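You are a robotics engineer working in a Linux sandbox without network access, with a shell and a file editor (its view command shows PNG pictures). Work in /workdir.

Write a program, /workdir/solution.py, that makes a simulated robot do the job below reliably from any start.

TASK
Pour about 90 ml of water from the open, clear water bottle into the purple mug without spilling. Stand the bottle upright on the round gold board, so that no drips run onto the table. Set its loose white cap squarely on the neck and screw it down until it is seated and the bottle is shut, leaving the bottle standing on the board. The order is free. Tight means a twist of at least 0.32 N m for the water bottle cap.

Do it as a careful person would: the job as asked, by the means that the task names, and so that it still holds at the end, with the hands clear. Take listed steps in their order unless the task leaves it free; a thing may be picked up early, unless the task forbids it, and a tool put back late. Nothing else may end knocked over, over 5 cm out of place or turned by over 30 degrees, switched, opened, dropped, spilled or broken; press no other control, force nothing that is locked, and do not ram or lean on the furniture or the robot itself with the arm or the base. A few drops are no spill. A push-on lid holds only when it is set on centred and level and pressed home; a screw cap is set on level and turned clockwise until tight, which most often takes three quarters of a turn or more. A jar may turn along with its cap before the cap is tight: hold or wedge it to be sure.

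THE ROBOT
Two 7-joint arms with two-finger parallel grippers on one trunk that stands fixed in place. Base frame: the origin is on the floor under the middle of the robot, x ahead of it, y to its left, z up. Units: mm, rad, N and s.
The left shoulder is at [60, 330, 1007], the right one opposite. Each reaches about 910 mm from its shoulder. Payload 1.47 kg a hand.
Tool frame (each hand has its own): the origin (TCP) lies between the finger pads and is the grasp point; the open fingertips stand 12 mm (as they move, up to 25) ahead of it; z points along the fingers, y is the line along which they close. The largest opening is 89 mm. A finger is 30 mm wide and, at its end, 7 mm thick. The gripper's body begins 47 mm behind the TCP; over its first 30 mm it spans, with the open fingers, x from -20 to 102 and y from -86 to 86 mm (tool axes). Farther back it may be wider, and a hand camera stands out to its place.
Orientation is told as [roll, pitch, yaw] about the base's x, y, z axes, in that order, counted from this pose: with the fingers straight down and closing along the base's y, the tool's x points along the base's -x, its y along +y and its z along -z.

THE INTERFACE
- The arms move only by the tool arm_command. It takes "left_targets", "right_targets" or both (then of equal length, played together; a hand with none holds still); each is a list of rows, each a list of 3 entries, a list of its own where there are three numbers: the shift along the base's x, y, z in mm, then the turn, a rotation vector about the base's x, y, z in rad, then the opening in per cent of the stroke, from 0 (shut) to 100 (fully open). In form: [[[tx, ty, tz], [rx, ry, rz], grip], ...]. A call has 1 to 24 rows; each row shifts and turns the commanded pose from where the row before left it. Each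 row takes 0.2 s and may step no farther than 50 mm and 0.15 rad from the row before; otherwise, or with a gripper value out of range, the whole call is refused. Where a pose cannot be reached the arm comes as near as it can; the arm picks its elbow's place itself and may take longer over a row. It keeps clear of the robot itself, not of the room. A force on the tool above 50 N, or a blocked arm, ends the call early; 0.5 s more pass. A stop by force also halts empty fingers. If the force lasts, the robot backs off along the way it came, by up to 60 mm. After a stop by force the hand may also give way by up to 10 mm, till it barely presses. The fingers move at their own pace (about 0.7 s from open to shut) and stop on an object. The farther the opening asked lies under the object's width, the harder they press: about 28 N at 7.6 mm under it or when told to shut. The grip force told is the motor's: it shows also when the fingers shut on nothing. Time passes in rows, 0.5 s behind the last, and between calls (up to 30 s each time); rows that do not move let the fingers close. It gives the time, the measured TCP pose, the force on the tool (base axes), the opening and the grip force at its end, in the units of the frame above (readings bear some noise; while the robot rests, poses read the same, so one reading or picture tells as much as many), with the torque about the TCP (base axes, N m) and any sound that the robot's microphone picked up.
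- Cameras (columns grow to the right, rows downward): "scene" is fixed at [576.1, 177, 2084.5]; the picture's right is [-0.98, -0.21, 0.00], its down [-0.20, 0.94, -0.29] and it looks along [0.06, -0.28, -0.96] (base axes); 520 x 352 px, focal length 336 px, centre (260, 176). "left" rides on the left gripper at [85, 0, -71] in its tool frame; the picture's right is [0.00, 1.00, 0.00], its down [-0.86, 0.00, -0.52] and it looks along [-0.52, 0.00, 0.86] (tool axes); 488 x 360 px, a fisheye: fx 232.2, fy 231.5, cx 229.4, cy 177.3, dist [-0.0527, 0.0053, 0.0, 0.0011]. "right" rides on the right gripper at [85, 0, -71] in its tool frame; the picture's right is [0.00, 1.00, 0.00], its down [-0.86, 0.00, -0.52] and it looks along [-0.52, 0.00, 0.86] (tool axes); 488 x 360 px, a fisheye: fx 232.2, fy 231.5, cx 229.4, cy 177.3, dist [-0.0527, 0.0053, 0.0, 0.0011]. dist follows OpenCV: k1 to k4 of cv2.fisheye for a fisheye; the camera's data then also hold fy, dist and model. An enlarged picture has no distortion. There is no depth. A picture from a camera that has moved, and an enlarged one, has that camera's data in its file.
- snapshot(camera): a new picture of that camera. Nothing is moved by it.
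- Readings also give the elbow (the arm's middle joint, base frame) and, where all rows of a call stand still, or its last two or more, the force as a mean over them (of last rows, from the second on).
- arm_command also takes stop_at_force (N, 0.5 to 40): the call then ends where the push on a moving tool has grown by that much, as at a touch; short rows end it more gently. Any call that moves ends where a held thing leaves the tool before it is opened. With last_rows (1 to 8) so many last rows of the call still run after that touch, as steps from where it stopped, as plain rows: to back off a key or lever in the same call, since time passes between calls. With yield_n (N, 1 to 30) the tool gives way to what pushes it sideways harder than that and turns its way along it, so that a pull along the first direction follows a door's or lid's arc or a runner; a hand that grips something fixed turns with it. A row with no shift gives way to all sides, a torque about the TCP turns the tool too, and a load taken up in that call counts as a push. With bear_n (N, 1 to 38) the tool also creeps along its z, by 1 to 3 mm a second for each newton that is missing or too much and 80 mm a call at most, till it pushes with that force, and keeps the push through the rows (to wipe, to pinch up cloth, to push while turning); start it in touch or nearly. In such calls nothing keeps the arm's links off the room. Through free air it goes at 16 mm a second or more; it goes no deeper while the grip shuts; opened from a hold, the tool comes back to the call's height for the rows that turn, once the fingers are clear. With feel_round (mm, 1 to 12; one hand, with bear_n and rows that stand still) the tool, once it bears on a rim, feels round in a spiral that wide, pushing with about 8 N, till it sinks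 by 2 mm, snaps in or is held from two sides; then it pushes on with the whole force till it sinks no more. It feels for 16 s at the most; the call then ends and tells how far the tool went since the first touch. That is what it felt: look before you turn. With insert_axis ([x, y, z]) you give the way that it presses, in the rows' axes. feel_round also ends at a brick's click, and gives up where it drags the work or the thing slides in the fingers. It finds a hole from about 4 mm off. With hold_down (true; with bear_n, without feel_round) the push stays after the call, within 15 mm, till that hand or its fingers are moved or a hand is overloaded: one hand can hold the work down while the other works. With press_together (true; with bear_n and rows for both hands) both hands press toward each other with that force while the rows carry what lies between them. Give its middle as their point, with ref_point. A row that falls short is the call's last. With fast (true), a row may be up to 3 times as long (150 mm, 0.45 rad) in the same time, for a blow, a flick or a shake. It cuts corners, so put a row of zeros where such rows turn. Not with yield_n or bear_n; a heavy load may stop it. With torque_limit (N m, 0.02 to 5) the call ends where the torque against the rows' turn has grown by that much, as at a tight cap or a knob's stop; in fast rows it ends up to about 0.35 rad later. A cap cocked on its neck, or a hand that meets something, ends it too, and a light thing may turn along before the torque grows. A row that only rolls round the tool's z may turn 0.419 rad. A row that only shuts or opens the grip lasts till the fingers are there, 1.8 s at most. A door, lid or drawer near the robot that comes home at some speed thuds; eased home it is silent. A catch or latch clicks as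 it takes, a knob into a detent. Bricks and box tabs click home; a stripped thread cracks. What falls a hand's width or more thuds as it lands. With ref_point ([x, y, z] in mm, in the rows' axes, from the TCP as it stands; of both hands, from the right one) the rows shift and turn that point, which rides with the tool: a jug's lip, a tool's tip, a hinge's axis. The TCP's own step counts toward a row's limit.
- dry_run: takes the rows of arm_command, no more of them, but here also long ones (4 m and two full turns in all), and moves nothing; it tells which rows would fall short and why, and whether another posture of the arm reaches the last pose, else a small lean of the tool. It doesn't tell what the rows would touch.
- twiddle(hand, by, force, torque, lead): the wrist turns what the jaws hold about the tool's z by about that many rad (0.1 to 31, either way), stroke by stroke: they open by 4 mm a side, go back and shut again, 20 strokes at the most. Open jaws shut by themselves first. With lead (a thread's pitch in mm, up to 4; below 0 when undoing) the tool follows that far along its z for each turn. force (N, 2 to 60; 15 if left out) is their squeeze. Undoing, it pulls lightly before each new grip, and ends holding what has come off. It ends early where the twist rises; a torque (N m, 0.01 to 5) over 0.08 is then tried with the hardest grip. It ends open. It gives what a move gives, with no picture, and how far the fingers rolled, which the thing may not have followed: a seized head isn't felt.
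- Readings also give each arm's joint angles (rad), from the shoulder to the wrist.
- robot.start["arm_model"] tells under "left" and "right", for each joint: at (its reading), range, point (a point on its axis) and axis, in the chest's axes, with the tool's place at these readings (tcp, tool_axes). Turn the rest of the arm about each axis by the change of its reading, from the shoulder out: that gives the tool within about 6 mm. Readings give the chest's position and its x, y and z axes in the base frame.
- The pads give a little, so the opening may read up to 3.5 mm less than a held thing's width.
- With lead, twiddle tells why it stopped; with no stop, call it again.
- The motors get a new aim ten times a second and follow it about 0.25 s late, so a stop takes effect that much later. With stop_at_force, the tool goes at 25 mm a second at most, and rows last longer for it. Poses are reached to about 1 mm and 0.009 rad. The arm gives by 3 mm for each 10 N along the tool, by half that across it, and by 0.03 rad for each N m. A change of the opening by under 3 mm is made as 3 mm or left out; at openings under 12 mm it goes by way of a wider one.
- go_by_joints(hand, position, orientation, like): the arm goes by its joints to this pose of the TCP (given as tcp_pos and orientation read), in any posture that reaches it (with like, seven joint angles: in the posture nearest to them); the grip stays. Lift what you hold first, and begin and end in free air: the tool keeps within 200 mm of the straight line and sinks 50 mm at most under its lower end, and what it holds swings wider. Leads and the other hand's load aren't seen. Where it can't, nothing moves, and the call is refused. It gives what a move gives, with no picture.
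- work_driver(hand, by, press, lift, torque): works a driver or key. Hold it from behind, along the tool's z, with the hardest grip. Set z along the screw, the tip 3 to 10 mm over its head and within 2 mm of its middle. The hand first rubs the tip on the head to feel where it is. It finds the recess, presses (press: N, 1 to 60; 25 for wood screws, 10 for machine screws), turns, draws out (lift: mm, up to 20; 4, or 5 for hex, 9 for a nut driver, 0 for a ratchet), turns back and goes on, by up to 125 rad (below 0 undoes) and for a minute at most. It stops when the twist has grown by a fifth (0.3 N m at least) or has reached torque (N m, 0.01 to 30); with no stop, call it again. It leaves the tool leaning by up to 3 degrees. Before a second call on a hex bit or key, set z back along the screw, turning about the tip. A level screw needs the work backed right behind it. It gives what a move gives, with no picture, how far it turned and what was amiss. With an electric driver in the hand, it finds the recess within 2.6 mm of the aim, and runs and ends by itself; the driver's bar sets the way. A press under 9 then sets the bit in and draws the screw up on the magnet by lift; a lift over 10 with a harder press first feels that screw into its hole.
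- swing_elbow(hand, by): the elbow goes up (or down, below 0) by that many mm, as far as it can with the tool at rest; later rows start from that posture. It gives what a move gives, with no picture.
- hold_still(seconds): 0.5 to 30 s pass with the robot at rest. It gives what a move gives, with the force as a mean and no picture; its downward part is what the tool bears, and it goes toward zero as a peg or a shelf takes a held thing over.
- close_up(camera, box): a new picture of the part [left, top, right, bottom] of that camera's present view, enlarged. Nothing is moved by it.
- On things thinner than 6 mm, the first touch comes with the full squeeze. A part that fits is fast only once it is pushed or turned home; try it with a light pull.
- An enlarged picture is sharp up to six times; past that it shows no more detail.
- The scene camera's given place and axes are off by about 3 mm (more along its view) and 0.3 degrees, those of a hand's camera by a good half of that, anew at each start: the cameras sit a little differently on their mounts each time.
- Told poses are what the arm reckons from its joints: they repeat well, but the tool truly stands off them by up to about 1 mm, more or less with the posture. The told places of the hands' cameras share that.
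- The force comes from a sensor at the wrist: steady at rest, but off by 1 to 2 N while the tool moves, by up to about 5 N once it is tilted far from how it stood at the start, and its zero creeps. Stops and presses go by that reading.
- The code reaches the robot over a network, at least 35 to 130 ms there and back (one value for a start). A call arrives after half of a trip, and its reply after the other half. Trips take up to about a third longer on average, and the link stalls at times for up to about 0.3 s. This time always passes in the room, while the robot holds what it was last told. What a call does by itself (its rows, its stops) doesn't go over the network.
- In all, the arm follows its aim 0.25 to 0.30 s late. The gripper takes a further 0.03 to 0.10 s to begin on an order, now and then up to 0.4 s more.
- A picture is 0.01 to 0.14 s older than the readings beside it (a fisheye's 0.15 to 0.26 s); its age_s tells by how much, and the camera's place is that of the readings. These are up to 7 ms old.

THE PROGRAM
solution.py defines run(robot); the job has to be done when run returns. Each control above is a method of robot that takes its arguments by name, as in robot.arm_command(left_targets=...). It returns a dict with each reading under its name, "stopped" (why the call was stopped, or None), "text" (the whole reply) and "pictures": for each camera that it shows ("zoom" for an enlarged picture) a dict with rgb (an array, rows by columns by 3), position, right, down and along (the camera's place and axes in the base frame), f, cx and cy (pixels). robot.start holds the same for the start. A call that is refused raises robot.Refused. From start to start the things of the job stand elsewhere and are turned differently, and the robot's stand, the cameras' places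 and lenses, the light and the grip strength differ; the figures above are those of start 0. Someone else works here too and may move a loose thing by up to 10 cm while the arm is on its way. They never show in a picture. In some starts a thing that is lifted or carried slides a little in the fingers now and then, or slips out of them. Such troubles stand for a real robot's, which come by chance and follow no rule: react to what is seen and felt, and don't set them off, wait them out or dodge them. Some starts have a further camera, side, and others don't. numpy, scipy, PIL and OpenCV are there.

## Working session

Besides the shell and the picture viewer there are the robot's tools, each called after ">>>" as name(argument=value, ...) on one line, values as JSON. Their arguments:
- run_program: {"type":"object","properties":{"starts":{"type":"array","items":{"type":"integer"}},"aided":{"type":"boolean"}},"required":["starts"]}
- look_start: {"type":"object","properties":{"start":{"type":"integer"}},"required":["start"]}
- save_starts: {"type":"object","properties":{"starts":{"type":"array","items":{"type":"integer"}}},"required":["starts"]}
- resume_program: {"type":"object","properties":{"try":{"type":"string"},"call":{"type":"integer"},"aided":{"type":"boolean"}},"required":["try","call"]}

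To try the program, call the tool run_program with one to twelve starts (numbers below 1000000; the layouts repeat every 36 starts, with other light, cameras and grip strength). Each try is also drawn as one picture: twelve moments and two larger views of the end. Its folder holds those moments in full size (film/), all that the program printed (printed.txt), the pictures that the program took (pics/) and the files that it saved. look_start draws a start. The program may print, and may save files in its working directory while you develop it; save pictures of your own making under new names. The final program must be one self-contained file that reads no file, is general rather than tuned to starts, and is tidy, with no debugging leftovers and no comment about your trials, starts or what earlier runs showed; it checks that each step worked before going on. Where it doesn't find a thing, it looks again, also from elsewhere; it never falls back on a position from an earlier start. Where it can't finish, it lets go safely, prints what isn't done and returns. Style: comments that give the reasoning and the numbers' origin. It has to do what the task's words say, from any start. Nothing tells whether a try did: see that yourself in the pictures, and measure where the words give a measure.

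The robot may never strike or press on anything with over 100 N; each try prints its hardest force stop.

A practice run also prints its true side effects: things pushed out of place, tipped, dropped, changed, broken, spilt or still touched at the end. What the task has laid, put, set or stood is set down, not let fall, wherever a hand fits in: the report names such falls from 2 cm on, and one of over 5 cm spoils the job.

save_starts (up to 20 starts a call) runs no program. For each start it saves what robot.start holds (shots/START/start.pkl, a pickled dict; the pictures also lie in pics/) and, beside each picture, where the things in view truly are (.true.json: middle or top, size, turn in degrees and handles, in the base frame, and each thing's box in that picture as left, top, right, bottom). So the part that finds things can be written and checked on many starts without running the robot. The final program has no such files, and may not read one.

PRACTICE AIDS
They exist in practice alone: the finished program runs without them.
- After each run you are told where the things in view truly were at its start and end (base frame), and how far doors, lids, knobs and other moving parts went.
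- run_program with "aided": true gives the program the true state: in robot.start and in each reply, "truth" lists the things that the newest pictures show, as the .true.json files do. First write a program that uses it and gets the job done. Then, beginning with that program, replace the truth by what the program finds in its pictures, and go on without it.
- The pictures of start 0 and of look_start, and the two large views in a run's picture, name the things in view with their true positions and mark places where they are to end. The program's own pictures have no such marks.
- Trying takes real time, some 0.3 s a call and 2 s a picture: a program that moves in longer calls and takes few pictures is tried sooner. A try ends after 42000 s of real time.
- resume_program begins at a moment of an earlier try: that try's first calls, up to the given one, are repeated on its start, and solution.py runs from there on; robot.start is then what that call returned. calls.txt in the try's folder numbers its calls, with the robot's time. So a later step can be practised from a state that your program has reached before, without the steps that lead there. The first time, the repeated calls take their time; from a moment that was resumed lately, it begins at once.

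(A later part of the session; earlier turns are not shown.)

```bash
cd /workdir; wc -l src/*; cat src/a_head.py src/b_see.py
```

```text
   61 src/a_head.py
  271 src/b_see.py
  202 src/c_arm.py
  746 src/d_job.py
   17 src/e_run.py
 1297 total
"""Pour 90 ml from the bottle into the mug, cap the bottle, stand it on the board.

The right hand holds the bottle from the side throughout; the left hand brings the
cap. Things are found by matching their round edges in the pictures, and are looked
at again just before they are touched. Units: mm, rad, N, s, ml.
"""
import warnings

import cv2
import numpy as np
from scipy.spatial.transform import Rotation

UP = np.array([0.0, 0.0, 1.0])

# Sizes of the work place and of the things, as measured. Heights count from the foot.
TABLE = 900.0
BOARD_RADIUS, BOARD_THICK = 120.0, 3.0
MUG_HEIGHT, MUG_INNER, MUG_OUTER = 91.0, 34.6, 38.7
HANDLE_REACH, HANDLE_TOP = 77.0, 82.0
CAP_RADIUS, CAP_HEIGHT = 16.0, 14.0
BOTTLE_HEIGHT, NECK_RADIUS, LABEL_RADIUS = 211.5, 13.5, 32.5
BANDS = ((104.5, 109.0), (141.1, 145.5))  # the label's two orange bands, from and to
LABEL_MIDDLE = 125.0


class Trouble(Exception):
    """The job cannot go on as planned; the text tells why."""


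# ---------------------------------------------------------------- geometry

def unit(v):
    return np.asarray(v, float) / np.linalg.norm(v, axis=-1, keepdims=True)


def at(xy, z):
    return np.array([xy[0], xy[1], z], float)


def apart(a, b):
    """Distance as seen from above."""
    return float(np.hypot(a[0] - b[0], a[1] - b[1]))


def turned(vector):
    return Rotation.from_rotvec(vector).as_matrix()


def turn_of(matrix):
    return Rotation.from_matrix(matrix).as_rotvec()


def facing(yaw, pitch=0.0, roll=0.0):
    """Tool axes (columns): fingers along yaw, pitched down, then rolled to the right.

    With neither pitch nor roll the fingers lie level and the camera is on top.
    """
    level = np.array([[0.0, 0.0, 1.0], [0.0, -1.0, 0.0], [1.0, 0.0, 0.0]])
    return Rotation.from_euler("ZYX", [yaw, pitch, roll]).as_matrix() @ level


# ---------------------------------------------------------------- pictures

# Every place of the table that either arm can reach, in cells of 4 mm.
CELL = 4.0
PLAN = np.stack(np.meshgrid(np.arange(240, 1040, CELL), np.arange(-700, 540, CELL)), -1)


class View:
    """A picture with its camera, split into the colour measures that tell things apart."""

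    def __init__(self, picture, position=None):
        self.picture = picture
        self.position = np.array(picture["position"]) if position is None else position
        self.axes = np.array([picture[k] for k in ("right", "down", "along")])
        rgb = cv2.GaussianBlur(picture["rgb"].astype(np.float32), (0, 0), 0.7)
        self.height, self.width = rgb.shape[:2]
        # The room is mostly steel and white, so its median hue is the camera's cast.
        some = rgb[::4, ::4].reshape(-1, 3)
        some = some[(some.min(1) > 35) & (some.max(1) < 240)]
        if len(some) > 100:
            rgb /= np.clip(np.median(some / some[:, 1:2], 0), 0.8, 1.25)
        r, g, b = cv2.split(rgb)
        total = r + g + b + 40  # the constant keeps the grain of dark parts from counting
        self.light = np.log(g + 15)
        self.orange = (1.5 * r - g - 0.5 * b) / total
        self.yellow = (np.minimum(r, g) - b) / total
        self.purple = np.minimum(b - g, b - r + 2 * (r - g)) / total
        self.colour = (rgb.max(2) - rgb.min(2)) / total

    def project(self, points):
        """Pixel places of base-frame points; far off the picture for points behind it."""
        p = self.picture
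        x, y, z = np.moveaxis((points - self.position) @ self.axes.T, -1, 0)
        if p.get("model") == "fisheye":
            off = np.hypot(x, y) + 1e-9
            t = np.arctan2(off, z)
            scale = t * np.polyval([*p["dist"][::-1], 1.0], t * t) / off
        else:
            scale = 1 / np.maximum(z, 1e-6)
        scale = np.where(z > 1, scale, 1e3)
        return np.stack([p["cx"] + p["f"] * x * scale,
                         p["cy"] + p.get("fy", p["f"]) * y * scale], -1)

    def sample(self, measure, points):
        """A measure's values at base-frame points; NaN outside the picture."""
        uv = np.clip(self.project(points) - 0.5, -9, 9999).astype(np.float32)
        uv = uv.reshape(len(points), -1, 2)
        return cv2.remap(measure, uv, None, cv2.INTER_LINEAR,
                         borderValue=np.nan).reshape(points.shape[:-1])

    def plan(self, measure, z, shift=0.0):
        """A measure laid onto the level plane at height z."""
        return self.sample(measure, np.dstack([PLAN + shift, np.full(PLAN.shape[:2], z)]))

    def grain(self, point):
        """The size of a pixel at a point."""
        return np.linalg.norm(point - self.position) / self.picture["f"]

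    def shows(self, point, margin=8):
        u, v = self.project(point)
        return margin < u < self.width - margin and margin < v < self.height - margin


def ring_mean(plan, inner, outer):
    """At each cell, the plan's mean over a ring around it."""
    n = int(outer / CELL) + 1
    radius = CELL * np.hypot(*np.mgrid[-n:n + 1, -n:n + 1])
    kernel = ((radius >= inner) & (radius <= outer)).astype(np.float32)
    return cv2.filter2D(plan, -1, kernel / kernel.sum(), borderType=cv2.BORDER_REPLICATE)


def board_map(view):
    """High where a yellow disc of the board's size ends all round."""
    yellow = np.clip(np.nan_to_num(view.plan(view.yellow, TABLE + BOARD_THICK)) / 0.12, 0, 1)
    return (ring_mean(yellow, 0, BOARD_RADIUS)
            - ring_mean(yellow, BOARD_RADIUS + 4, BOARD_RADIUS + 30))


def mug_map(view):
    """High where a purple disc lies inside a lighter ring at the height of the rim."""
    z = TABLE + MUG_HEIGHT
    purple = ring_mean(np.nan_to_num(view.plan(view.purple, z)), 0, 28)
    light = np.nan_to_num(view.plan(view.light, z), nan=3.0)
    rim = ring_mean(light, MUG_INNER, MUG_OUTER) - ring_mean(light, 0, 30)
    return np.clip(purple / 0.1, 0, 1) * np.clip(rim, 0, 1.5)


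def bottle_map(view):
    """High where two orange bands face the camera with no orange between them.

    The clear bottle itself hardly shows; eggs and the board are orange all through.
    """
    toward = np.arctan2(*np.moveaxis(view.position[:2] - PLAN, -1, 0)[::-1])
    scores = []
    for angle in (-0.9, -0.45, 0.0, 0.45, 0.9):
        shift = LABEL_RADIUS * np.dstack([np.cos(toward + angle), np.sin(toward + angle)])
        low, high, lower_field, upper_field = (
            view.plan(view.orange, TABLE + h, shift)
            for h in (np.mean(BANDS[0]), np.mean(BANDS[1]), 117.0, 133.0))
        contrast = np.minimum(low, high) - np.maximum(lower_field, upper_field)
        scores.append(np.clip(np.nan_to_num(contrast) / 0.15, -0.5, 1))
    return np.maximum(np.mean(scores, 0), 0)


def cap_map(view):
    """High where a colourless spot of the cap's size is lighter than all around it.

    Two of the eight sides may fail: there the camera sees the cap's own wall.
    """
    z = TABLE + CAP_HEIGHT
    top = ring_mean(np.nan_to_num(view.plan(view.light, z)), 0, 12)
    around = [view.plan(view.light, z, (CAP_RADIUS + 6) * np.array([np.cos(a), np.sin(a)]))
              for a in np.arange(8) * np.pi / 4]
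    contrast = np.sort(np.nan_to_num(top - np.array(around)), 0)[2]
    colour = ring_mean(np.nan_to_num(view.plan(view.colour, z)), 0, 12)
    return np.clip(contrast, 0, 0.6) * (colour < 0.06)


def peaks(score, least, count):
    """The best few places of a map that score at least so much."""
    score, found = score.copy(), []
    while len(found) < count and score.max() >= least:
        found.append(PLAN.reshape(-1, 2)[score.argmax()])
        score[np.linalg.norm(PLAN - found[-1], axis=-1) < 35] = -1
    return found


def climb(score, start, span, step):
    """The parameters with the best score, by ever finer grids round the 20 best so far.

    score(trials, step) rates many trials at once. It is told the grid's step, so that
    it can look for edges loosely at first and sharply at the end.
    """
    best, span, step = (np.array(v, float) for v in ([start], span, step))
    for _ in range(6):
        ticks = [s * np.arange(-n, n + 1) for s, n in zip(step, np.ceil(span / step - 0.01))]
        trials = best[:, None] + np.stack(np.meshgrid(*ticks), -1).reshape(-1, len(step))
        trials = np.unique(trials.reshape(-1, len(step)).round(6), axis=0)
        scores = score(trials, step[0])
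        best, span, step = trials[np.argsort(-scores)[:20]], np.minimum(span, step / 2), step / 2
    return best[0], float(scores.max())


def edge_rises(view, measure, points, across, full):
    """How a measure rises across an outline, point by point: near 1 if by far more than `full`."""
    rise = view.sample(measure, points + across) - view.sample(measure, points - across)
    rise = np.nan_to_num(rise)
    return rise / np.hypot(rise, full)


def circle(count, first=0.0, last=2 * np.pi):
    angles = first + (np.arange(count) + 0.5) / count * (last - first)
    return np.stack([np.cos(angles), np.sin(angles), 0 * angles], -1)


def fit_circle(view, guess, span, radius, rate):
    """The middle of a level circle, and how well it matches by rate(points, outward)."""
    ring, finest = circle(60), max(0.7, 1.5 * view.grain(guess))

    def score(trials, step):
        middles = np.c_[trials, np.full(len(trials), guess[2])][:, None]
        return rate(middles + radius * ring, ring * max(step, finest)).mean(-1)

    xy, quality = climb(score, guess[:2], [span, span], [2, 2])
    return at(xy, guess[2]), quality


def fit_rim(view, guess, span):
    """The middle of the mug's rim, which is white round the purple inside."""
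    rim, quality = fit_circle(view, at(guess, TABLE + MUG_HEIGHT), span, MUG_INNER,
                              lambda points, outward: edge_rises(view, view.light, points, outward, 0.6))
    inside = view.sample(view.purple, rim + 25 * circle(30)[None])
    return rim, quality * (np.mean(inside > 0.03) > 0.4)


def water_line(view, rim):
    """The height at which the mug's far wall turns from purple to the water's grey, or None.

    Drops on the wall are grey, too, so each height counts by its more purple part.
    """
    far = np.arctan2(*(rim - view.position)[1::-1])
    heights = np.arange(-4, 75, 0.25)
    wall = at(rim, TABLE) + MUG_INNER * circle(40, far - 0.55, far + 0.55) + heights[:, None, None] * UP
    purple = np.percentile(np.nan_to_num(view.sample(view.purple, wall)), 65, axis=1)
    rise = np.correlate(purple, np.repeat([-1, 1], 12) / 12, "valid") / np.median(purple[-60:])
    return heights[rise.argmax() + 12] if rise.max() > 0.15 else None


def fit_cap(view, guess, span, floor=TABLE):
    """The middle of the lying cap's top, which is mostly lighter than its wall and the table.

    Against the steel's glare it is the darker one, so a stretch of the outline counts
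    that way round too, if for a little less.
    """
    def rate(points, outward):
        rises = edge_rises(view, view.light, points, -outward, 0.12).reshape(len(points), -1, 5).mean(-1)
        return np.maximum(rises, -0.7 * rises)

    return fit_circle(view, at(guess, floor + CAP_HEIGHT), span, CAP_RADIUS - 0.3, rate)


def shows_hollow(view, cap):
    """Whether the cap lies upside down: then its 2 mm wall is a light ring round a shade."""
    ring = circle(60)[None]
    return edge_rises(view, view.light, cap + (CAP_RADIUS - 2.4) * ring, 1.3 * ring, 0.12).mean() > 0.6


def fit_fingers(view, pos, rot, gap):
    """By how much the open fingers seem shifted (tool axes): the error of the camera's place.

    Four edges of each black finger stand out: the pad's front and lower edge, and the
    front and outer edge of the finger's flank, which is 7 mm thick.
    """
    x, y, z = 14.6, gap / 2 + 0.4, 10.0
    edges = [((12, y, z), (-12, y, z), (0, 0, 2)), ((-x, y, z - 3), (-x, y, -22), (-2, 0, 0)),
             ((x, y + 1, z), (x, y + 6, z), (0.6, 0, 0.8)), ((x, y + 7.1, z - 2), (x, y + 7.1, -3), (0, 1, 0))]
    points = np.concatenate([np.linspace(a, b, 8) for a, b, _ in edges])
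    across = np.repeat([outward for _, _, outward in edges], 8, 0)
    points, across = (np.r_[v, v * [1, -1, 1]] for v in (points, across))

    def score(trials, step):
        return edge_rises(view, view.light, pos + (points + trials[:, None]) @ rot.T,
                          across @ rot.T * max(step, 0.6), 0.8).mean(-1)

    return climb(score, [0, 0, 0], [7.5] * 3, [1.5] * 3)


def label_share(view, middles, axes, step, gap=None):
    """How well the label's orange bands match, for many middles and axes of the bottle.

    The far side shows through the clear wall; the flanks are too foreshortened to use.
    Between fingers at a gap the thin wall goes oval (0.8 mm of it is each pad's give),
    and the gripper's body hides the lower band's near side.
    """
    near = view.position - middles
    near = unit(near - axes * (near * axes).sum(-1, keepdims=True))
    frames = np.stack([near, np.cross(axes, near), axes], 1)
    arcs = np.r_[circle(15, -1.2, 1.2), circle(11, np.pi - 1.0, np.pi + 1.0)]
    arcs *= [LABEL_RADIUS + 0.6, gap / 2 + 0.8, 0] if gap else LABEL_RADIUS
    points = np.concatenate([arcs + UP * (h - LABEL_MIDDLE) for band in BANDS for h in band])
    across = np.repeat([1, -1, 1, -1], len(arcs))[:, None] * UP
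    if gap:
        seen = (points[:, 2] > 0) | (points[:, 0] < 0)
        points, across = points[seen], across[seen]
    across = across * np.clip(max(step, 1.5 * view.grain(middles[0])), 1.0, 2.2)
    return edge_rises(view, view.orange, middles[:, None] + points @ frames, across @ frames, 0.12).mean(-1)


def fit_standing(view, guess, span, floor=TABLE):
    """The foot of the standing bottle."""
    def score(trials, step):
        middles = np.c_[trials, np.full(len(trials), floor + LABEL_MIDDLE)]
        return label_share(view, middles, np.tile(UP, (len(trials), 1)), step)

    xy, quality = climb(score, guess[:2], [span, span], [2, 2])
    return at(xy, floor), quality


def swung(angle):
    """The tool's x axis, turned about the line along which the fingers close."""
    return np.stack([np.cos(angle), 0 * angle, np.sin(angle)], -1)


def fit_held_bottle(view, pos, rot, gap, guess, span):
    """How the bottle sits in the hand: its label's middle (tool x, y, z) and its swing."""
    def score(trials, step):
        return label_share(view, pos + trials[:, :3] @ rot.T, swung(trials[:, 3]) @ rot.T, step, gap)

    return climb(score, guess, span, [2, 2, 2, 0.04])
```

```bash
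cd /workdir; cat src/c_arm.py src/e_run.py; cat dev/b.sh dev/x5.py dev/spy.py
```

```text
# ---------------------------------------------------------------- the robot

# Roll, pitch and yaw are told from the pose with the fingers down and tool x to the rear.
ZERO_POSE = np.diag([-1.0, 1.0, -1.0])

# Joint angles that name the two postures. With level fingers the wrist is turned over,
# as its sixth joint would else hang 76 mm under the tool's axis and touch the table.
# The left arm's joints count the other way round, and both hands come from the right.
FROM_ABOVE = np.array([0.0, -0.3, 0.0, 1.5, 0.0, 1.7, 0.0])
FROM_SIDE = {"right": np.array([0.2, -0.5, -0.1, 2.5, 2.0, 0.8, -2.1]),
             "left": np.array([0.0, -0.5, 0.1, 2.5, -2.0, 0.8, 2.1])}

CAMERA = np.array([85.0, 0.0, -71.0])  # a hand camera's drawn place in the tool frame

WRIST = 247.0  # how far the sixth joint lies behind the tool point

# The hand's outline in the tool frame: fingers, their links, the camera, then the wrist.
HAND = np.array(
    [(x, y, 15) for x in (-15, 15) for y in (-50, 0, 50)]
    + [(x, y, z) for x in (-20, 20) for y in (-86, -45, 0, 45, 86) for z in (-47, -77)]
    + [(x, y, z) for x in (60, 102) for y in (-20, 20) for z in (-47, -77)]
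    + [(x, y, z) for x, y, _ in 52 * circle(12) for z in range(-100, -321, -30)], float)


def room_around(points, rim):
    """The gap between these points and the mug, whichever way its handle points."""
    out, high = np.linalg.norm(points[:, :2] - rim[:2], axis=1), points[:, 2] - TABLE
    return min(np.hypot(np.maximum(out - radius, 0), np.maximum(high - top, 0)).min()
               for radius, top in ((MUG_OUTER, MUG_HEIGHT), (HANDLE_REACH, HANDLE_TOP)))


def room_for_hand(pos, rot, rim):
    return room_around(pos + HAND @ rot.T, rim)


def room_for_forearm(shoulder, pos, rot, rim):
    """The gap between the mug and the bowed link that carries a level hand; 0 out of reach.

    The sixth joint lies 76 mm off the tool's axis, on the side toward the forearm.
    The arm's halves are 298 and 351 mm long and keep the elbow up, so the more they are
    stretched, the farther that joint swings to the side and the bow under the hand.
    Within 12 mm of the full stretch the elbow no longer stays up.
    """
    ahead, out = rot[:, 2], UP
    for _ in range(8):
        joint = pos - WRIST * ahead + 76 * out
        far = np.linalg.norm(shoulder - joint)
        rise = np.arccos(min(1, (351**2 + far**2 - 298**2) / (2 * 351 * far))) + 0.22
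        back = unit(unit(shoulder - joint) * np.cos(rise) + UP * np.sin(rise))
        out = unit(out + unit(back - ahead * (back @ ahead)))
    bow = joint + np.array([[0, 0], [0, 52], [50, 52], [100, 40]]) @ [back, np.cross(out, ahead)]
    return (room_around(bow, rim) - 46) * (far < 637)


def hand_pose(reading, side):
    angles = reading[side + "_orientation"]
    return (np.array(reading[side + "_tcp_pos"], float),
            Rotation.from_euler("xyz", angles).as_matrix() @ ZERO_POSE)


class Rig:
    """The robot's calls, its newest readings, and the pictures since it last moved."""

    def __init__(self, robot):
        self.robot, self.reading, self.views = robot, robot.start, {}
        self.mounts = {side: self.find_mount(side) for side in ("left", "right")}

    def find_mount(self, side):
        """A hand camera's true place in the tool frame, from where it sees its own fingers."""
        pos, rot = hand_pose(self.reading, side)
        view = View(self.reading["pictures"][side], pos + rot @ CAMERA)
        shift, quality = fit_fingers(view, pos, rot, self.reading[side + "_finger_gap"])
        return CAMERA - shift * (quality > 0.45)

    def act(self, name, **arguments):
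        self.views = {}
        try:
            self.reading = getattr(self.robot, name)(**arguments)
        except self.robot.Refused as refusal:
            raise Trouble(f"{name} was refused: {refusal}") from refusal
        return self.reading

    def look(self, camera):
        if camera not in self.views:
            position = None
            if camera in self.mounts:
                pos, rot = hand_pose(self.reading, camera)
                position = pos + rot @ self.mounts[camera]
            self.views[camera] = View(self.robot.snapshot(camera=camera)["pictures"][camera], position)
        return self.views[camera]

    def look_closely(self, camera, point, radius):
        """An enlarged view of so much around a point, or the whole view if there is none."""
        view = self.look(camera)
        if not view.shows(point):
            return view
        (u, v), half = view.project(point), max(radius / view.grain(point), 30)
        box = np.clip([u - half, v - half, u + half, v + half], 0, [view.width, view.height] * 2)
        reply = self.robot.close_up(camera=camera, box=[int(b) for b in box])
        close = View(reply["pictures"]["zoom"], view.position)
        # Toward a fisheye's edge the straightened picture grows wide and coarse.
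        return close if close.grain(point) < view.grain(point) else view


class Arm:
    def __init__(self, rig, side):
        self.rig, self.side, self.opening = rig, side, 100
        start = rig.reading
        self.shoulder = (np.array(start["chest position"])
                         + np.array(start["arm_model"][side]["point"][0]) @ start["chest axes"])

    def read(self, name):
        return np.array(self.rig.reading[f"{self.side}_{name}"], float)

    @property
    def pos(self):
        return hand_pose(self.rig.reading, self.side)[0]

    @property
    def rot(self):
        return hand_pose(self.rig.reading, self.side)[1]

    @property
    def gap(self):
        return float(self.read("finger_gap"))

    def bearing(self, point):
        return float(np.arctan2(point[1] - self.shoulder[1], point[0] - self.shoulder[0]))

    def rows(self, poses, step, turn):
        """Rows that run straight from pose to pose, in steps no larger than given."""
        pos, rot, rows = self.pos, self.rot, []
        for next_pos, next_rot in poses:
            shift, spin = next_pos - pos, turn_of(next_rot @ rot.T)
            n = int(max(1, np.ceil(np.linalg.norm(shift) / step), np.ceil(np.linalg.norm(spin) / turn)))
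            rows += [[(shift / n).tolist(), (spin / n).tolist(), self.opening]] * n
            pos, rot = next_pos, next_rot
        return rows

    def still(self, count):
        return [[[0, 0, 0], [0, 0, 0], self.opening]] * count

    def command(self, rows, **options):
        """Runs rows; returns why they were stopped, if they were."""
        for first in range(0, len(rows), 24):
            reply = self.rig.act("arm_command", **{self.side + "_targets": rows[first:first + 24]}, **options)
            if reply["stopped"]:
                return reply["stopped"]
        return None

    def reaches(self, *poses):
        reply = self.rig.robot.dry_run(**{self.side + "_targets": self.rows(poses, 4000, 4)})
        return not any("fall short" in key for key in reply)

    def move(self, *poses, step=35, turn=0.12):
        """Goes through free air by way of these poses, and makes sure that it got there.

        Two still rows end the move, as a hand camera's picture is up to 0.26 s old.
        """
        pos, rot = poses[-1]
        # Rows count from the commanded pose; after a push that is not where the hand is.
        for way in (poses, poses[-1:]):
            stopped = self.command(self.rows(way, step, turn) + self.still(2))
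            if stopped:
                raise Trouble(f"the {self.side} arm was stopped: {stopped}")
            if np.linalg.norm(self.pos - pos) < 8 and np.linalg.norm(turn_of(rot @ self.rot.T)) < 0.06:
                return
            if np.linalg.norm(self.read("ft_force")) > 12:
                break
        raise Trouble(f"the {self.side} arm does not reach {pos.round()}")

    def shift(self, by, step=35):
        self.move((self.pos + by, self.rot), step=step)

    def touch(self, pos, rot, force):
        """Goes toward a pose at touching speed; tells whether it met something."""
        return self.command(self.rows([(pos, rot)], 4, 0.05), stop_at_force=force) is not None

    def change_posture(self, pos, rot, like):
        with warnings.catch_warnings():
            warnings.simplefilter("ignore")  # level fingers are at the angles' pole, which does no harm
            angles = Rotation.from_matrix(rot @ ZERO_POSE).as_euler("xyz")
        self.rig.act("go_by_joints", hand=self.side, position=pos.tolist(),
                     orientation=angles.tolist(), like=like.tolist())

    def raise_elbow(self):
        """Near its limits the arm lets the elbow drift aside, which lays the forearm low."""
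        line = unit(self.pos - WRIST * self.rot[:, 2] + 50 * UP - self.shoulder)
        elbow = self.read("elbow") - self.shoulder
        if unit(elbow - line * (elbow @ line)) @ unit(UP - line * line[2]) < np.cos(0.7):
            self.rig.act("swing_elbow", hand=self.side, by=400)

    def grip(self, opening):
        self.opening = opening
        self.command(self.still(1))

    def force(self):
        """The force on the tool at rest."""
        self.rig.act("hold_still", seconds=0.8)
        return self.read("mean force")




def run(robot):
    job = Job(robot)
    # After a trouble everything is set down, and what is left is begun with a fresh grip.
    for _ in range(3):
        try:
            job.do()
        except Trouble as trouble:
            print(f"Trouble: {trouble}.")
            job.let_go()
        if not job.undone():
            print(f"Done: about {job.poured:.0f} ml are in the mug, and the shut bottle is on the board.")
            return
        if job.holder:
            break
    print("Not done: " + "; ".join(job.undone()) + ".")
#!/bin/bash
cd /workdir; cat src/a_head.py src/b_see.py src/c_arm.py src/d_job.py dev/spy.py "$@" > solution.py; python3 -m py_compile solution.py
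def wrap(j, name, fn):
    f = getattr(j, name)
    def g(*a, **k):
        r = f(*a, **k); fn(r, *a); return r
    setattr(j, name, g)
def hooks(j, S): pass
def run(robot):
    S = Spy(robot); j = Job(S); N = dict(w=[], h=[], c=[], s=[], o=[])
    def note(k, v): N[k].append(v)
    def bh(r, arm, *a):
        h = r[0]; t = arm.rot.T @ (S.true('bottle') - arm.pos); e = h[:3] - 19.3 * swung(h[3]) - t
        note('h', (h[0], h[2], h[3] * 57, r[1], np.nan_to_num(np.hypot(e[0], e[2]))))
    wrap(j, 'see_bottle_in_hand', bh); wrap(j, 'renew_hold', lambda r: note('w', 'RENEW'))
    wrap(j, 'measure_water', lambda r: note('w', round(j.poured) if r else 'gone'))
    wrap(j, 'tip', lambda r, *a: r or note('w', 'skip'))
    wrap(j, 'lower_cap', lambda r, *a: note('s', f'{r:.1f}'))
    wrap(j, 'feel_cap_on', lambda r, *a: note('s', '%s%s' % (j.right.rot.T @ j.cap_offset(), 'ok' if r else 'NO')))
    wrap(j, 'turn_cap', lambda r, *a: note('c', f'{r[0]:.2f}' + '?' * (not r[1])))
    wrap(j, 'search', lambda r, n, *a: apart(r, S.true(n)) > 14 and note('o', f'{n[:3]}{apart(r, S.true(n)):.0f}'))
    wrap(j, 'turn_cap_over', lambda r: note('s', 'FLIP%s' % S.T.get('water bottle cap', {}).get('tilt')))
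    hooks(j, S)
    try:
        for _ in range(3):
            try: j.do()
            except Trouble as e: print('TROUBLE', len(S.log), e); j.let_go()
            if not j.undone() or j.holder: break
    finally:
        g = [(e['read']['right_finger_gap'], e['read']['right_gripper_force']) for e in S.log if 54.9 < e['read']['right_finger_gap'] < 66]
        if g: note('o', 'gap%.1f F%.0f' % (min(g)[0], np.median(g, 0)[1]))
        S.dump(); h = np.array(N['h']).reshape(-1, 5)
        print('W', *N['w'], '| S', *N['s'], '| tw', *N['c'], '|', *N['o'], *(['H', h[-1, :3], f'q{h[:,3].min():.2f} e{h[:,4].max():.1f}'] if len(h) else []), j.undone() or 'DONE')


# ---- dev shim (never part of the final file)
import pickle, sys, copy, time
np.set_printoptions(precision=1, suppress=True, linewidth=200)
class Spy:
    def __init__(s, robot):
        s.r = robot; s.start = robot.start; s.Refused = robot.Refused; s.T = {}; s.log = []; s.last = robot.start; s.note(robot.start)
    def note(s, r):
        for t in r.get('truth') or []: s.T[t['name']] = t
        if 'left_tcp_pos' in r: s.last = r
    def true(s, k):
        k = {'mug': 'purple mug', 'bottle': 'water bottle', 'cap': 'water bottle cap', 'board': 'gold cake board'}[k]
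        if k not in s.T: return np.full(3, np.nan)
        t = s.T[k]; c = np.array(t['centre'], float)
        if k == 'purple mug': c[:2] -= 19.5 * np.array([np.cos(np.radians(t['yaw'])), np.sin(np.radians(t['yaw']))])
        return c
    def __getattr__(s, name):
        def call(**k):
            r = getattr(s.r, name)(**k); s.note(r)
            f = sys._getframe(1); stack = []
            while f and len(stack) < 7: stack.append(f.f_code.co_name); f = f.f_back
            e = dict(name=name, args=k, stack=stack, T=copy.deepcopy(s.T), t=s.last['t'], stopped=r.get('stopped'),
                     read={a: b for a, b in s.last.items() if a.startswith(('left', 'right'))})
            if name not in ('snapshot', 'close_up'): e['text'] = r['text']
            else:
                c = dict(list(r['pictures'].values())[0]); c['png'] = cv2.imencode('.png', c.pop('rgb'))[1]; e['pic'] = c
            s.log.append(e)
            return r
        return call
    def dump(s): pickle.dump(s.log, open('log.pkl', 'wb'))
```

```bash
cd /workdir; sed -n 1,380p src/d_job.py
```

```text
# ---------------------------------------------------------------- the job

WANTED = 90.0
# The mug, measured with known amounts: the water line as water_line sees it lies 3.7 mm
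# high for none, and rises 1 mm for each 3.36 ml.
LINE_ZERO, ML_PER_MM = 3.7, 3.36
EMPTY_WEIGHT = 0.34
# What the bottle can hold at a tilt in degrees, reckoned from its shape.
TILTS = np.arange(72, 99, 2)
HOLDS = np.array([425, 408, 388, 364, 330, 291, 248, 205, 161, 120, 82, 49, 25, 10])
# The stream dwindles long before that: after a 6 s pour of so many ml, so many more remain.
POURS, LAGS = [0, 10, 20, 45], [25, 37, 42, 45]

# Openings in per cent of 89 mm. The bottle's thin wall bears about 16 N at a gap of 59 mm,
# then buckles and may crack at 55 mm; 61 % gives just that squeeze. The 32 mm cap gets the
# full squeeze at 25 %; 60 % leaves 10 mm on either side of it, 50 % leaves 6, 43 % leaves 3.
BOTTLE_GRIP, CAP_GRIP, CAP_OPEN, CAP_LOOSE, CAP_CAGED = 61, 25, 60, 50, 43
# Gaps under these show that the fingers hold nothing: they have reached the opening asked.
BOTTLE_GAP, CAP_GAP = 55.5, 28.0
# The bottle is taken 40 mm under its shoulder and 4 mm ahead of the tool point, so that it
# may slide a good way before it comes loose or its label hides behind the gripper's body.
GRIP_HEIGHT, GRIP_AHEAD = 110.0, 4.0
GOOD_HOLD = np.array([LABEL_MIDDLE - GRIP_HEIGHT, 0, GRIP_AHEAD, 0])
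# Nearly shut, the fingertips stand 23 mm ahead of the tool point and 15 mm to its sides.
TIP_AHEAD, TIP_HALF = 23.0, 15.0
# The twist asked for is 0.32 N m; a third more covers the error of the wrist's sensor.
TWIST, THREAD_PITCH = 0.42, 2.7

# Heights of the tool point: a carried bottle clears the mug by 40 mm, and an empty hand
# clears the standing bottle by 10 mm.
CARRY = TABLE + MUG_HEIGHT + GRIP_HEIGHT + 40
OVER_ALL = TABLE + BOTTLE_HEIGHT + 62

# Points of the bottle, from the label's middle: x up its axis, y to the hand's right.
FOOT = np.array([-LABEL_MIDDLE, 0, 0])
MOUTH = np.array([BOTTLE_HEIGHT - LABEL_MIDDLE, 0, 0])
LIP = MOUTH + [0, NECK_RADIUS, 0]

# Poses high over the table. At the first of each an arm is out of the other's way; the
# others give its camera a different view, with the steel's glare lying elsewhere.
OUTLOOKS = {
    "right": [(at((480, -430), 1260), facing(0.6, 0.3)), (at((580, -120), 1260), facing(1.0, 0.3)),
              (at((560, -450), 1260), facing(0.15, 0.5))],
    "left": [(at((340, 470), 1290), facing(0.0, 1.3)), (at((520, 180), 1260), facing(-0.5, 0.8)),
             (at((560, 0), 1230), facing(-0.8, 0.8))]}

# Where the bottle's mouth is held for capping: the left hand reaches it straight from
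# above, and the right wrist stays higher than the mug.
CAPPING = at((505, 110), TABLE + 50 + BOTTLE_HEIGHT)
# Where the bottle waits while the cap is fetched, and the cap while the bottle is brought.
BOTTLE_WAITS, CAP_WAITS = (540, -480), at((510, 320), CAPPING[2] + 50)


class Job:
    def __init__(self, robot):
        self.rig = Rig(robot)
        self.left, self.right = Arm(self.rig, "left"), Arm(self.rig, "right")
        self.board = self.rim = self.cap = self.foot = None  # where the things were last seen
        self.corners = None  # where bottle, cap and board first stood
        self.holder = None   # the arm that has the bottle
        self.content = None  # what the bottle is thought to hold
        self.poured = 0.0
        self.filled = self.has_cap = self.cap_on = self.tight = self.on_board = False

    # ---- finding things

    def search(self, name, arm, spot):
        """Calls spot(cameras) where the arm is, then from each outlook, till it finds."""
        for outlook in [None] + OUTLOOKS[arm.side]:
            if outlook:
                arm.move(outlook)
            place = spot((arm.side, "scene"))
            if place is not None:
                return place
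        raise Trouble(f"the {name} is not to be seen")

    def spot_round(self, cameras, chart, least, fit, z, radius, sure):
        """Checks the best places of a map in enlarged pictures; None if none holds up."""
        charts = {camera: chart(self.rig.look(camera)) for camera in cameras}
        for guess in peaks(sum(charts.values()), least, 6):
            near = np.linalg.norm(PLAN - guess, axis=-1) < 20
            for camera in cameras:
                if charts[camera][near].max() >= least / 2:
                    place, quality = fit(self.rig.look_closely(camera, at(guess, z), radius), guess, 24)
                    if quality > sure:
                        return place
        return None

    def spot_mug(self, cameras):
        return self.spot_round(cameras, mug_map, 0.4, fit_rim, TABLE + MUG_HEIGHT, 70, 0.6)

    def spot_cap(self, cameras):
        return self.spot_round(cameras, cap_map, 0.25, fit_cap, TABLE + CAP_HEIGHT, 50, 0.75)

    def spot_bottle(self, cameras):
        return self.spot_round(cameras, bottle_map, 0.25, fit_standing, TABLE + LABEL_MIDDLE, 80, 0.42)

    def spot_board(self, cameras):
        found = peaks(sum(board_map(self.rig.look(camera)) for camera in cameras), 0.7, 1)
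        return at(found[0], TABLE + BOARD_THICK) if found else None

    def park(self, arm):
        """Draws a hand back from whatever it is at, and takes it out of the other's way."""
        pos, rot = arm.pos, arm.rot
        if pos[2] < OVER_ALL + 25:
            back = pos - 75 * rot[:, 2] + 65 * UP
            arm.command(arm.rows([(back, rot), (at(pos - 190 * rot[:, 2], max(back[2], OVER_ALL)), rot)], 25, 0.1))
        arm.change_posture(*OUTLOOKS[arm.side][0], FROM_ABOVE if arm is self.left else FROM_SIDE["right"])

    def survey(self):
        self.park(self.left)
        self.park(self.right)
        self.board = self.search("board", self.right, self.spot_board)
        self.rim = self.search("mug", self.right, self.spot_mug)
        self.cap = self.search("cap", self.right, self.spot_cap)
        self.foot = self.search("bottle", self.right, self.spot_bottle)
        self.corners = self.foot, self.cap, self.board

    def glance_at_mug(self):
        """Notes if the mug has been moved, before a hand goes down near it."""
        rim = self.spot_mug(("scene",))
        if rim is not None and apart(rim, self.rim) > 12:
            self.rim = rim

    # ---- holding the bottle

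    def floor_at(self, place):
        return TABLE + BOARD_THICK * (apart(place, self.board) < BOARD_RADIUS)

    def grasp_way(self, foot, yaw):
        """The poses of the first look, of the second look, and of the grip."""
        rot = facing(yaw)
        middle, ahead = foot + UP * GRIP_HEIGHT, rot[:, 2]
        return [(at(middle - 190 * ahead, OVER_ALL), rot), (middle - 75 * ahead + 65 * UP, rot),
                (middle - GRIP_AHEAD * ahead, rot)]

    def grasp_yaw(self, arm, foot):
        """The best direction for taking or standing the bottle at a place; None if there is none.

        The fingers point a little left of the line from the shoulder, which keeps the
        wrist bent and away from the pose in which two of its axes fall together.
        """
        for offset in (0.45, 0.3, 0.6, 0.15, 0.75, 0.9, 1.05, 0.05):
            yaw = arm.bearing(foot) + offset
            way = self.grasp_way(foot, yaw)
            pos, rot = way[-1]
            if (all(room_for_hand(p, rot, self.rim) > 8 and room_for_forearm(arm.shoulder, p, rot, self.rim) > 8
                    for p in np.linspace(pos, way[1][0], 4))
                    and arm.reaches(*way, (pos + 30 * UP + 6 * rot[:, 2], rot))):
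                return yaw
        return None

    def bottle_is_there(self, arm):
        foot, quality = fit_standing(self.rig.look(arm.side), self.foot, 20, self.floor_at(self.foot))
        if quality > 0.25:
            self.foot = foot
        return quality > 0.25

    def see_bottle_in_hand(self, arm, guess, span):
        return fit_held_bottle(self.rig.look(arm.side), arm.pos, arm.rot, arm.gap, guess, span)

    def grasp_bottle(self, arm, yaw, stages=(0, 1, 2)):
        """Takes the bottle, looking at each stage of the way. False if it is no longer there."""
        arm.opening = 100
        for stage in stages:
            arm.move(self.grasp_way(self.foot, yaw)[stage], step=35 - 10 * stage)
            if not self.bottle_is_there(arm):
                break
        else:
            if self.close_on_bottle(arm, yaw):
                return True
        arm.move(*self.grasp_way(self.foot, yaw)[stage::-1])
        return False

    def close_on_bottle(self, arm, yaw):
        """Shuts the fingers round the standing bottle and lifts it a little, if they hold it."""
        arm.move(self.grasp_way(self.foot, yaw)[2], step=10)
        tare = arm.force()[2]
        arm.grip(BOTTLE_GRIP)
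        seen, quality = self.see_bottle_in_hand(arm, GOOD_HOLD, [4, 2, 6, 0.04])
        if not BOTTLE_GAP < arm.gap < 68 or quality < 0.35:
            arm.grip(100)
            return False
        # The bottle still stands upright and the fingers have centred it, so all but its
        # depth is known; what the camera tells beyond that is the camera's own error.
        self.hold = np.array([self.foot[2] + LABEL_MIDDLE - arm.pos[2], 0, seen[2], 0])
        self.bias, self.holder, self.on_board = seen - self.hold, arm, False
        arm.shift(25 * UP, step=10)
        if self.content is None:
            # The weight is good to 50 ml or so. Erring high makes the first pour too small.
            self.content = (tare - arm.force()[2] - EMPTY_WEIGHT) / 0.00981 + 25
        return True

    def check_hold(self):
        """Measures anew how the bottle sits in the fingers; tells how far its mouth has slid.

        A bottle that is felt but not seen counts as having slid without limit.
        """
        if self.holder.gap < BOTTLE_GAP:
            raise Trouble("the bottle has slipped out of the hand")
        # From a little too high in the fingers to as low as they can still hold it.
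        middle = (self.hold + self.bias) * [0, 1, 1, 1] - [6, 0, 0, 0]
        seen, quality = self.see_bottle_in_hand(self.holder, middle, [32, 0, 8, 0.16])
        if quality < 0.27:
            return np.inf
        before, self.hold = self.in_hand(MOUTH), seen - self.bias
        return np.linalg.norm(self.in_hand(MOUTH) - before)

    def in_hand(self, point):
        return self.hold[:3] + turned([0, -self.hold[3], 0]) @ point

    def place_of(self, point):
        return self.holder.pos + self.holder.rot @ self.in_hand(point)

    def carrying(self, point, place, axes):
        """The hand's pose that brings a point of the bottle to a place, with these axes."""
        rot = axes @ turned([0, self.hold[3], 0])
        return place - rot @ self.in_hand(point), rot

    def aloft(self, place):
        """The tool point's place for carrying over another, higher by as much as the bottle has slid.

        It is drawn toward the shoulder if need be: stretched out, the arm cannot lift high.
        """
        slid, shoulder = max(0, GOOD_HOLD[0] - self.hold[0]), self.holder.shoulder
        too_far = max(0, apart(place, shoulder) - 820 + 0.4 * slid)
        return at(place, CARRY + slid) + too_far * unit(at(shoulder - place, 0))

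    def lift_bottle(self):
        """Raises the bottle over the mug's height, and only then sets it upright."""
        arm = self.holder
        yaw, pos = np.arctan2(*arm.rot[1::-1, 2]), self.aloft(arm.pos)
        pos[2] = max(pos[2], arm.pos[2])
        arm.move((pos, arm.rot), (pos, facing(yaw) @ turned([0, self.hold[3], 0])))

    def carry_to(self, place, yaw):
        self.lift_bottle()
        pos, rot = self.carrying(FOOT, at(place, TABLE), facing(yaw))
        self.holder.move((self.aloft(pos), rot))
        self.holder.raise_elbow()

    def lower_bottle(self, foot, yaw):
        """Lowers the bottle, by feel all the way since it may have slid, and opens the fingers."""
        arm = self.holder
        # At the last touch the table takes over the bottle's weight, which is under 3.5 N.
        for height, force in ((18, 8), (-10, 3)):
            self.check_hold()
            touched = arm.touch(*self.carrying(FOOT, foot + height * UP, facing(yaw)), force)
        if not touched:
            raise Trouble("the bottle finds nothing to stand on")
        self.foot = at(self.place_of(FOOT), foot[2])
        arm.grip(100)
        self.holder = None

    def leave_bottle(self, arm, yaw):
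        way = self.grasp_way(self.foot, yaw)
        arm.move(way[1], step=20)
        stands = self.bottle_is_there(arm)
        arm.move(way[0])
        if not stands:
            raise Trouble("the bottle does not stand where it was set down")

    def free_places(self, *others):
        """Places for setting something down, clear of the mug and of these others.

        Between the things as they first stood there is table for certain, and no clutter.
        A place lies either wholly on the board or wholly beside it.
        """
        first, second, third = self.corners
        places = [first + a * (second - first) + b * (third - first)
                  for a in np.arange(0, 1, 0.08) for b in np.arange(0, 1.01 - a, 0.08)]
        return [at(p, self.floor_at(p)) for p in places if all(apart(p, other) > 85 for other in others)
                and apart(p, self.rim) > 160 and abs(apart(p, self.board) - BOARD_RADIUS) > 45]

    def bring_bottle_nearer(self):
        """The left hand moves a bottle that the right hand cannot take where it stands."""
        left, right = self.left, self.right
        right.move(OUTLOOKS["right"][0])
        places = sorted(self.free_places(self.cap), key=lambda p: max(apart(p, arm.shoulder) for arm in (left, right)))
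        places = [p for p in places[:12] if self.grasp_yaw(right, p) is not None]
        ready = (at((500, 330), 1270), facing(0.45))
        left.change_posture(*ready, FROM_SIDE["left"])
        yaw = self.grasp_yaw(left, self.foot)
        goal = next(((p, y) for p in places if (y := self.grasp_yaw(left, p)) is not None), None)
        if yaw is None or goal is None:
            raise Trouble("the bottle is out of reach")
        if self.grasp_bottle(left, yaw):
            self.carry_to(*goal)
            self.lower_bottle(*goal)
            self.leave_bottle(left, goal[1])
        left.move(ready)
        self.park(left)

    def take_bottle(self):
        for _ in range(5):
            yaw = self.grasp_yaw(self.right, self.foot)
            if yaw is None:
                self.bring_bottle_nearer()
            elif self.grasp_bottle(self.right, yaw):
                return
            self.foot = self.search("bottle", self.right, self.spot_bottle)
            self.glance_at_mug()
        raise Trouble("the bottle could not be taken")

    def hold_is_poor(self):
        """Past these limits, one more slide could bring the shoulder between the fingers."""
        return np.isinf(self.check_hold()) or (np.abs(self.hold - GOOD_HOLD) > [16, 9, 9, 0.12]).any()

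    def renew_hold(self):
        """Stands the bottle on the board, where it may drip, and takes it afresh."""
        if not self.grasp_bottle(self.right, self.lower_onto_board(), stages=(1, 2)):
            self.take_bottle()

    # ---- pouring

    def pouring(self, yaw, tilt):
        """The pose for a tilt in degrees, with the lip low over the mug.

        The lip stays 14 mm short of the middle, as the stream leaves it forward. Its
        heights keep the bottle's shoulder 5 mm clear of the rim and of the handle.
        """
        height = np.interp(tilt, [60, 70, 76, 80, 85, 90, 95], [80, 48, 34, 26, 19, 14, 11])
        lip = self.rim + height * UP - 14 * facing(yaw)[:, 1]
        return self.carrying(LIP, lip, facing(yaw, 0, np.radians(tilt)))

    def peering(self, yaw):
        """The pose in which the camera looks past the bottle, steeply into the mug.

        The bottle leans by 57 degrees, at which even a nearly full one does not run.
        """
        rot = facing(yaw, 0.3, 0.96)
        return self.rim - rot @ (CAMERA + 200 * unit([-0.42, 0.57, 0.70])), rot

    def pouring_yaw(self):
        """A direction for pouring in which the arm is not folded tight.

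        With the wrist within 200 mm of the shoulder, the elbow is pushed aside.
        """
        arm = self.right
        for offset in (0.55, 0.7, 0.4, 0.85, 0.25, 1.0, 1.2, 1.4):
            yaw = arm.bearing(self.rim) + offset
            way = [self.peering(yaw)] + [self.pouring(yaw, tilt) for tilt in (60, 80, 98)]
            if (all(apart(pos - WRIST * rot[:, 2], arm.shoulder) > 200 for pos, rot in way)
                    and arm.reaches((at(way[0][0], CARRY), facing(yaw)), *way)):
                return yaw
        raise Trouble("the mug is out of reach")

    def go_to_mug(self):
        """Goes to where it can look into the mug, in a sound hold; returns the hand's yaw."""
        for _ in range(3):
            self.lift_bottle()
            yaw = self.pouring_yaw()
            pos, rot = self.peering(yaw)
            self.carry_to(pos, yaw)
            if not self.hold_is_poor():
                self.right.move((self.aloft(pos), rot), (pos, rot))
                return yaw
            self.renew_hold()
        raise Trouble("the bottle keeps sliding in the hand")

    def measure_water(self):
        """Notes where the mug is and what it holds. False if it is no longer there."""
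        view = self.rig.look_closely("right", self.rim, 52)
        rim, quality = fit_rim(view, self.rim, 15)
        if quality < 0.65:
            return False
        self.rim, line = rim, water_line(view, rim)
        if line is not None:
            self.poured = max(line - LINE_ZERO, 0) * ML_PER_MM
        return True

    def tip(self, yaw, amount):
        """Pours about so much and comes back to look into the mug; returns the tilt reached.

        At 66 degrees no water runs yet, and half of the rim shows: if the mug is not
        there any more, or the bottle has slid far, nothing is poured and the tilt is None.
        """
        arm, reached = self.right, None
        arm.move(self.pouring(yaw, 60), self.pouring(yaw, 66))
        rim, quality = fit_rim(self.rig.look("right"), self.rim, 12)
```

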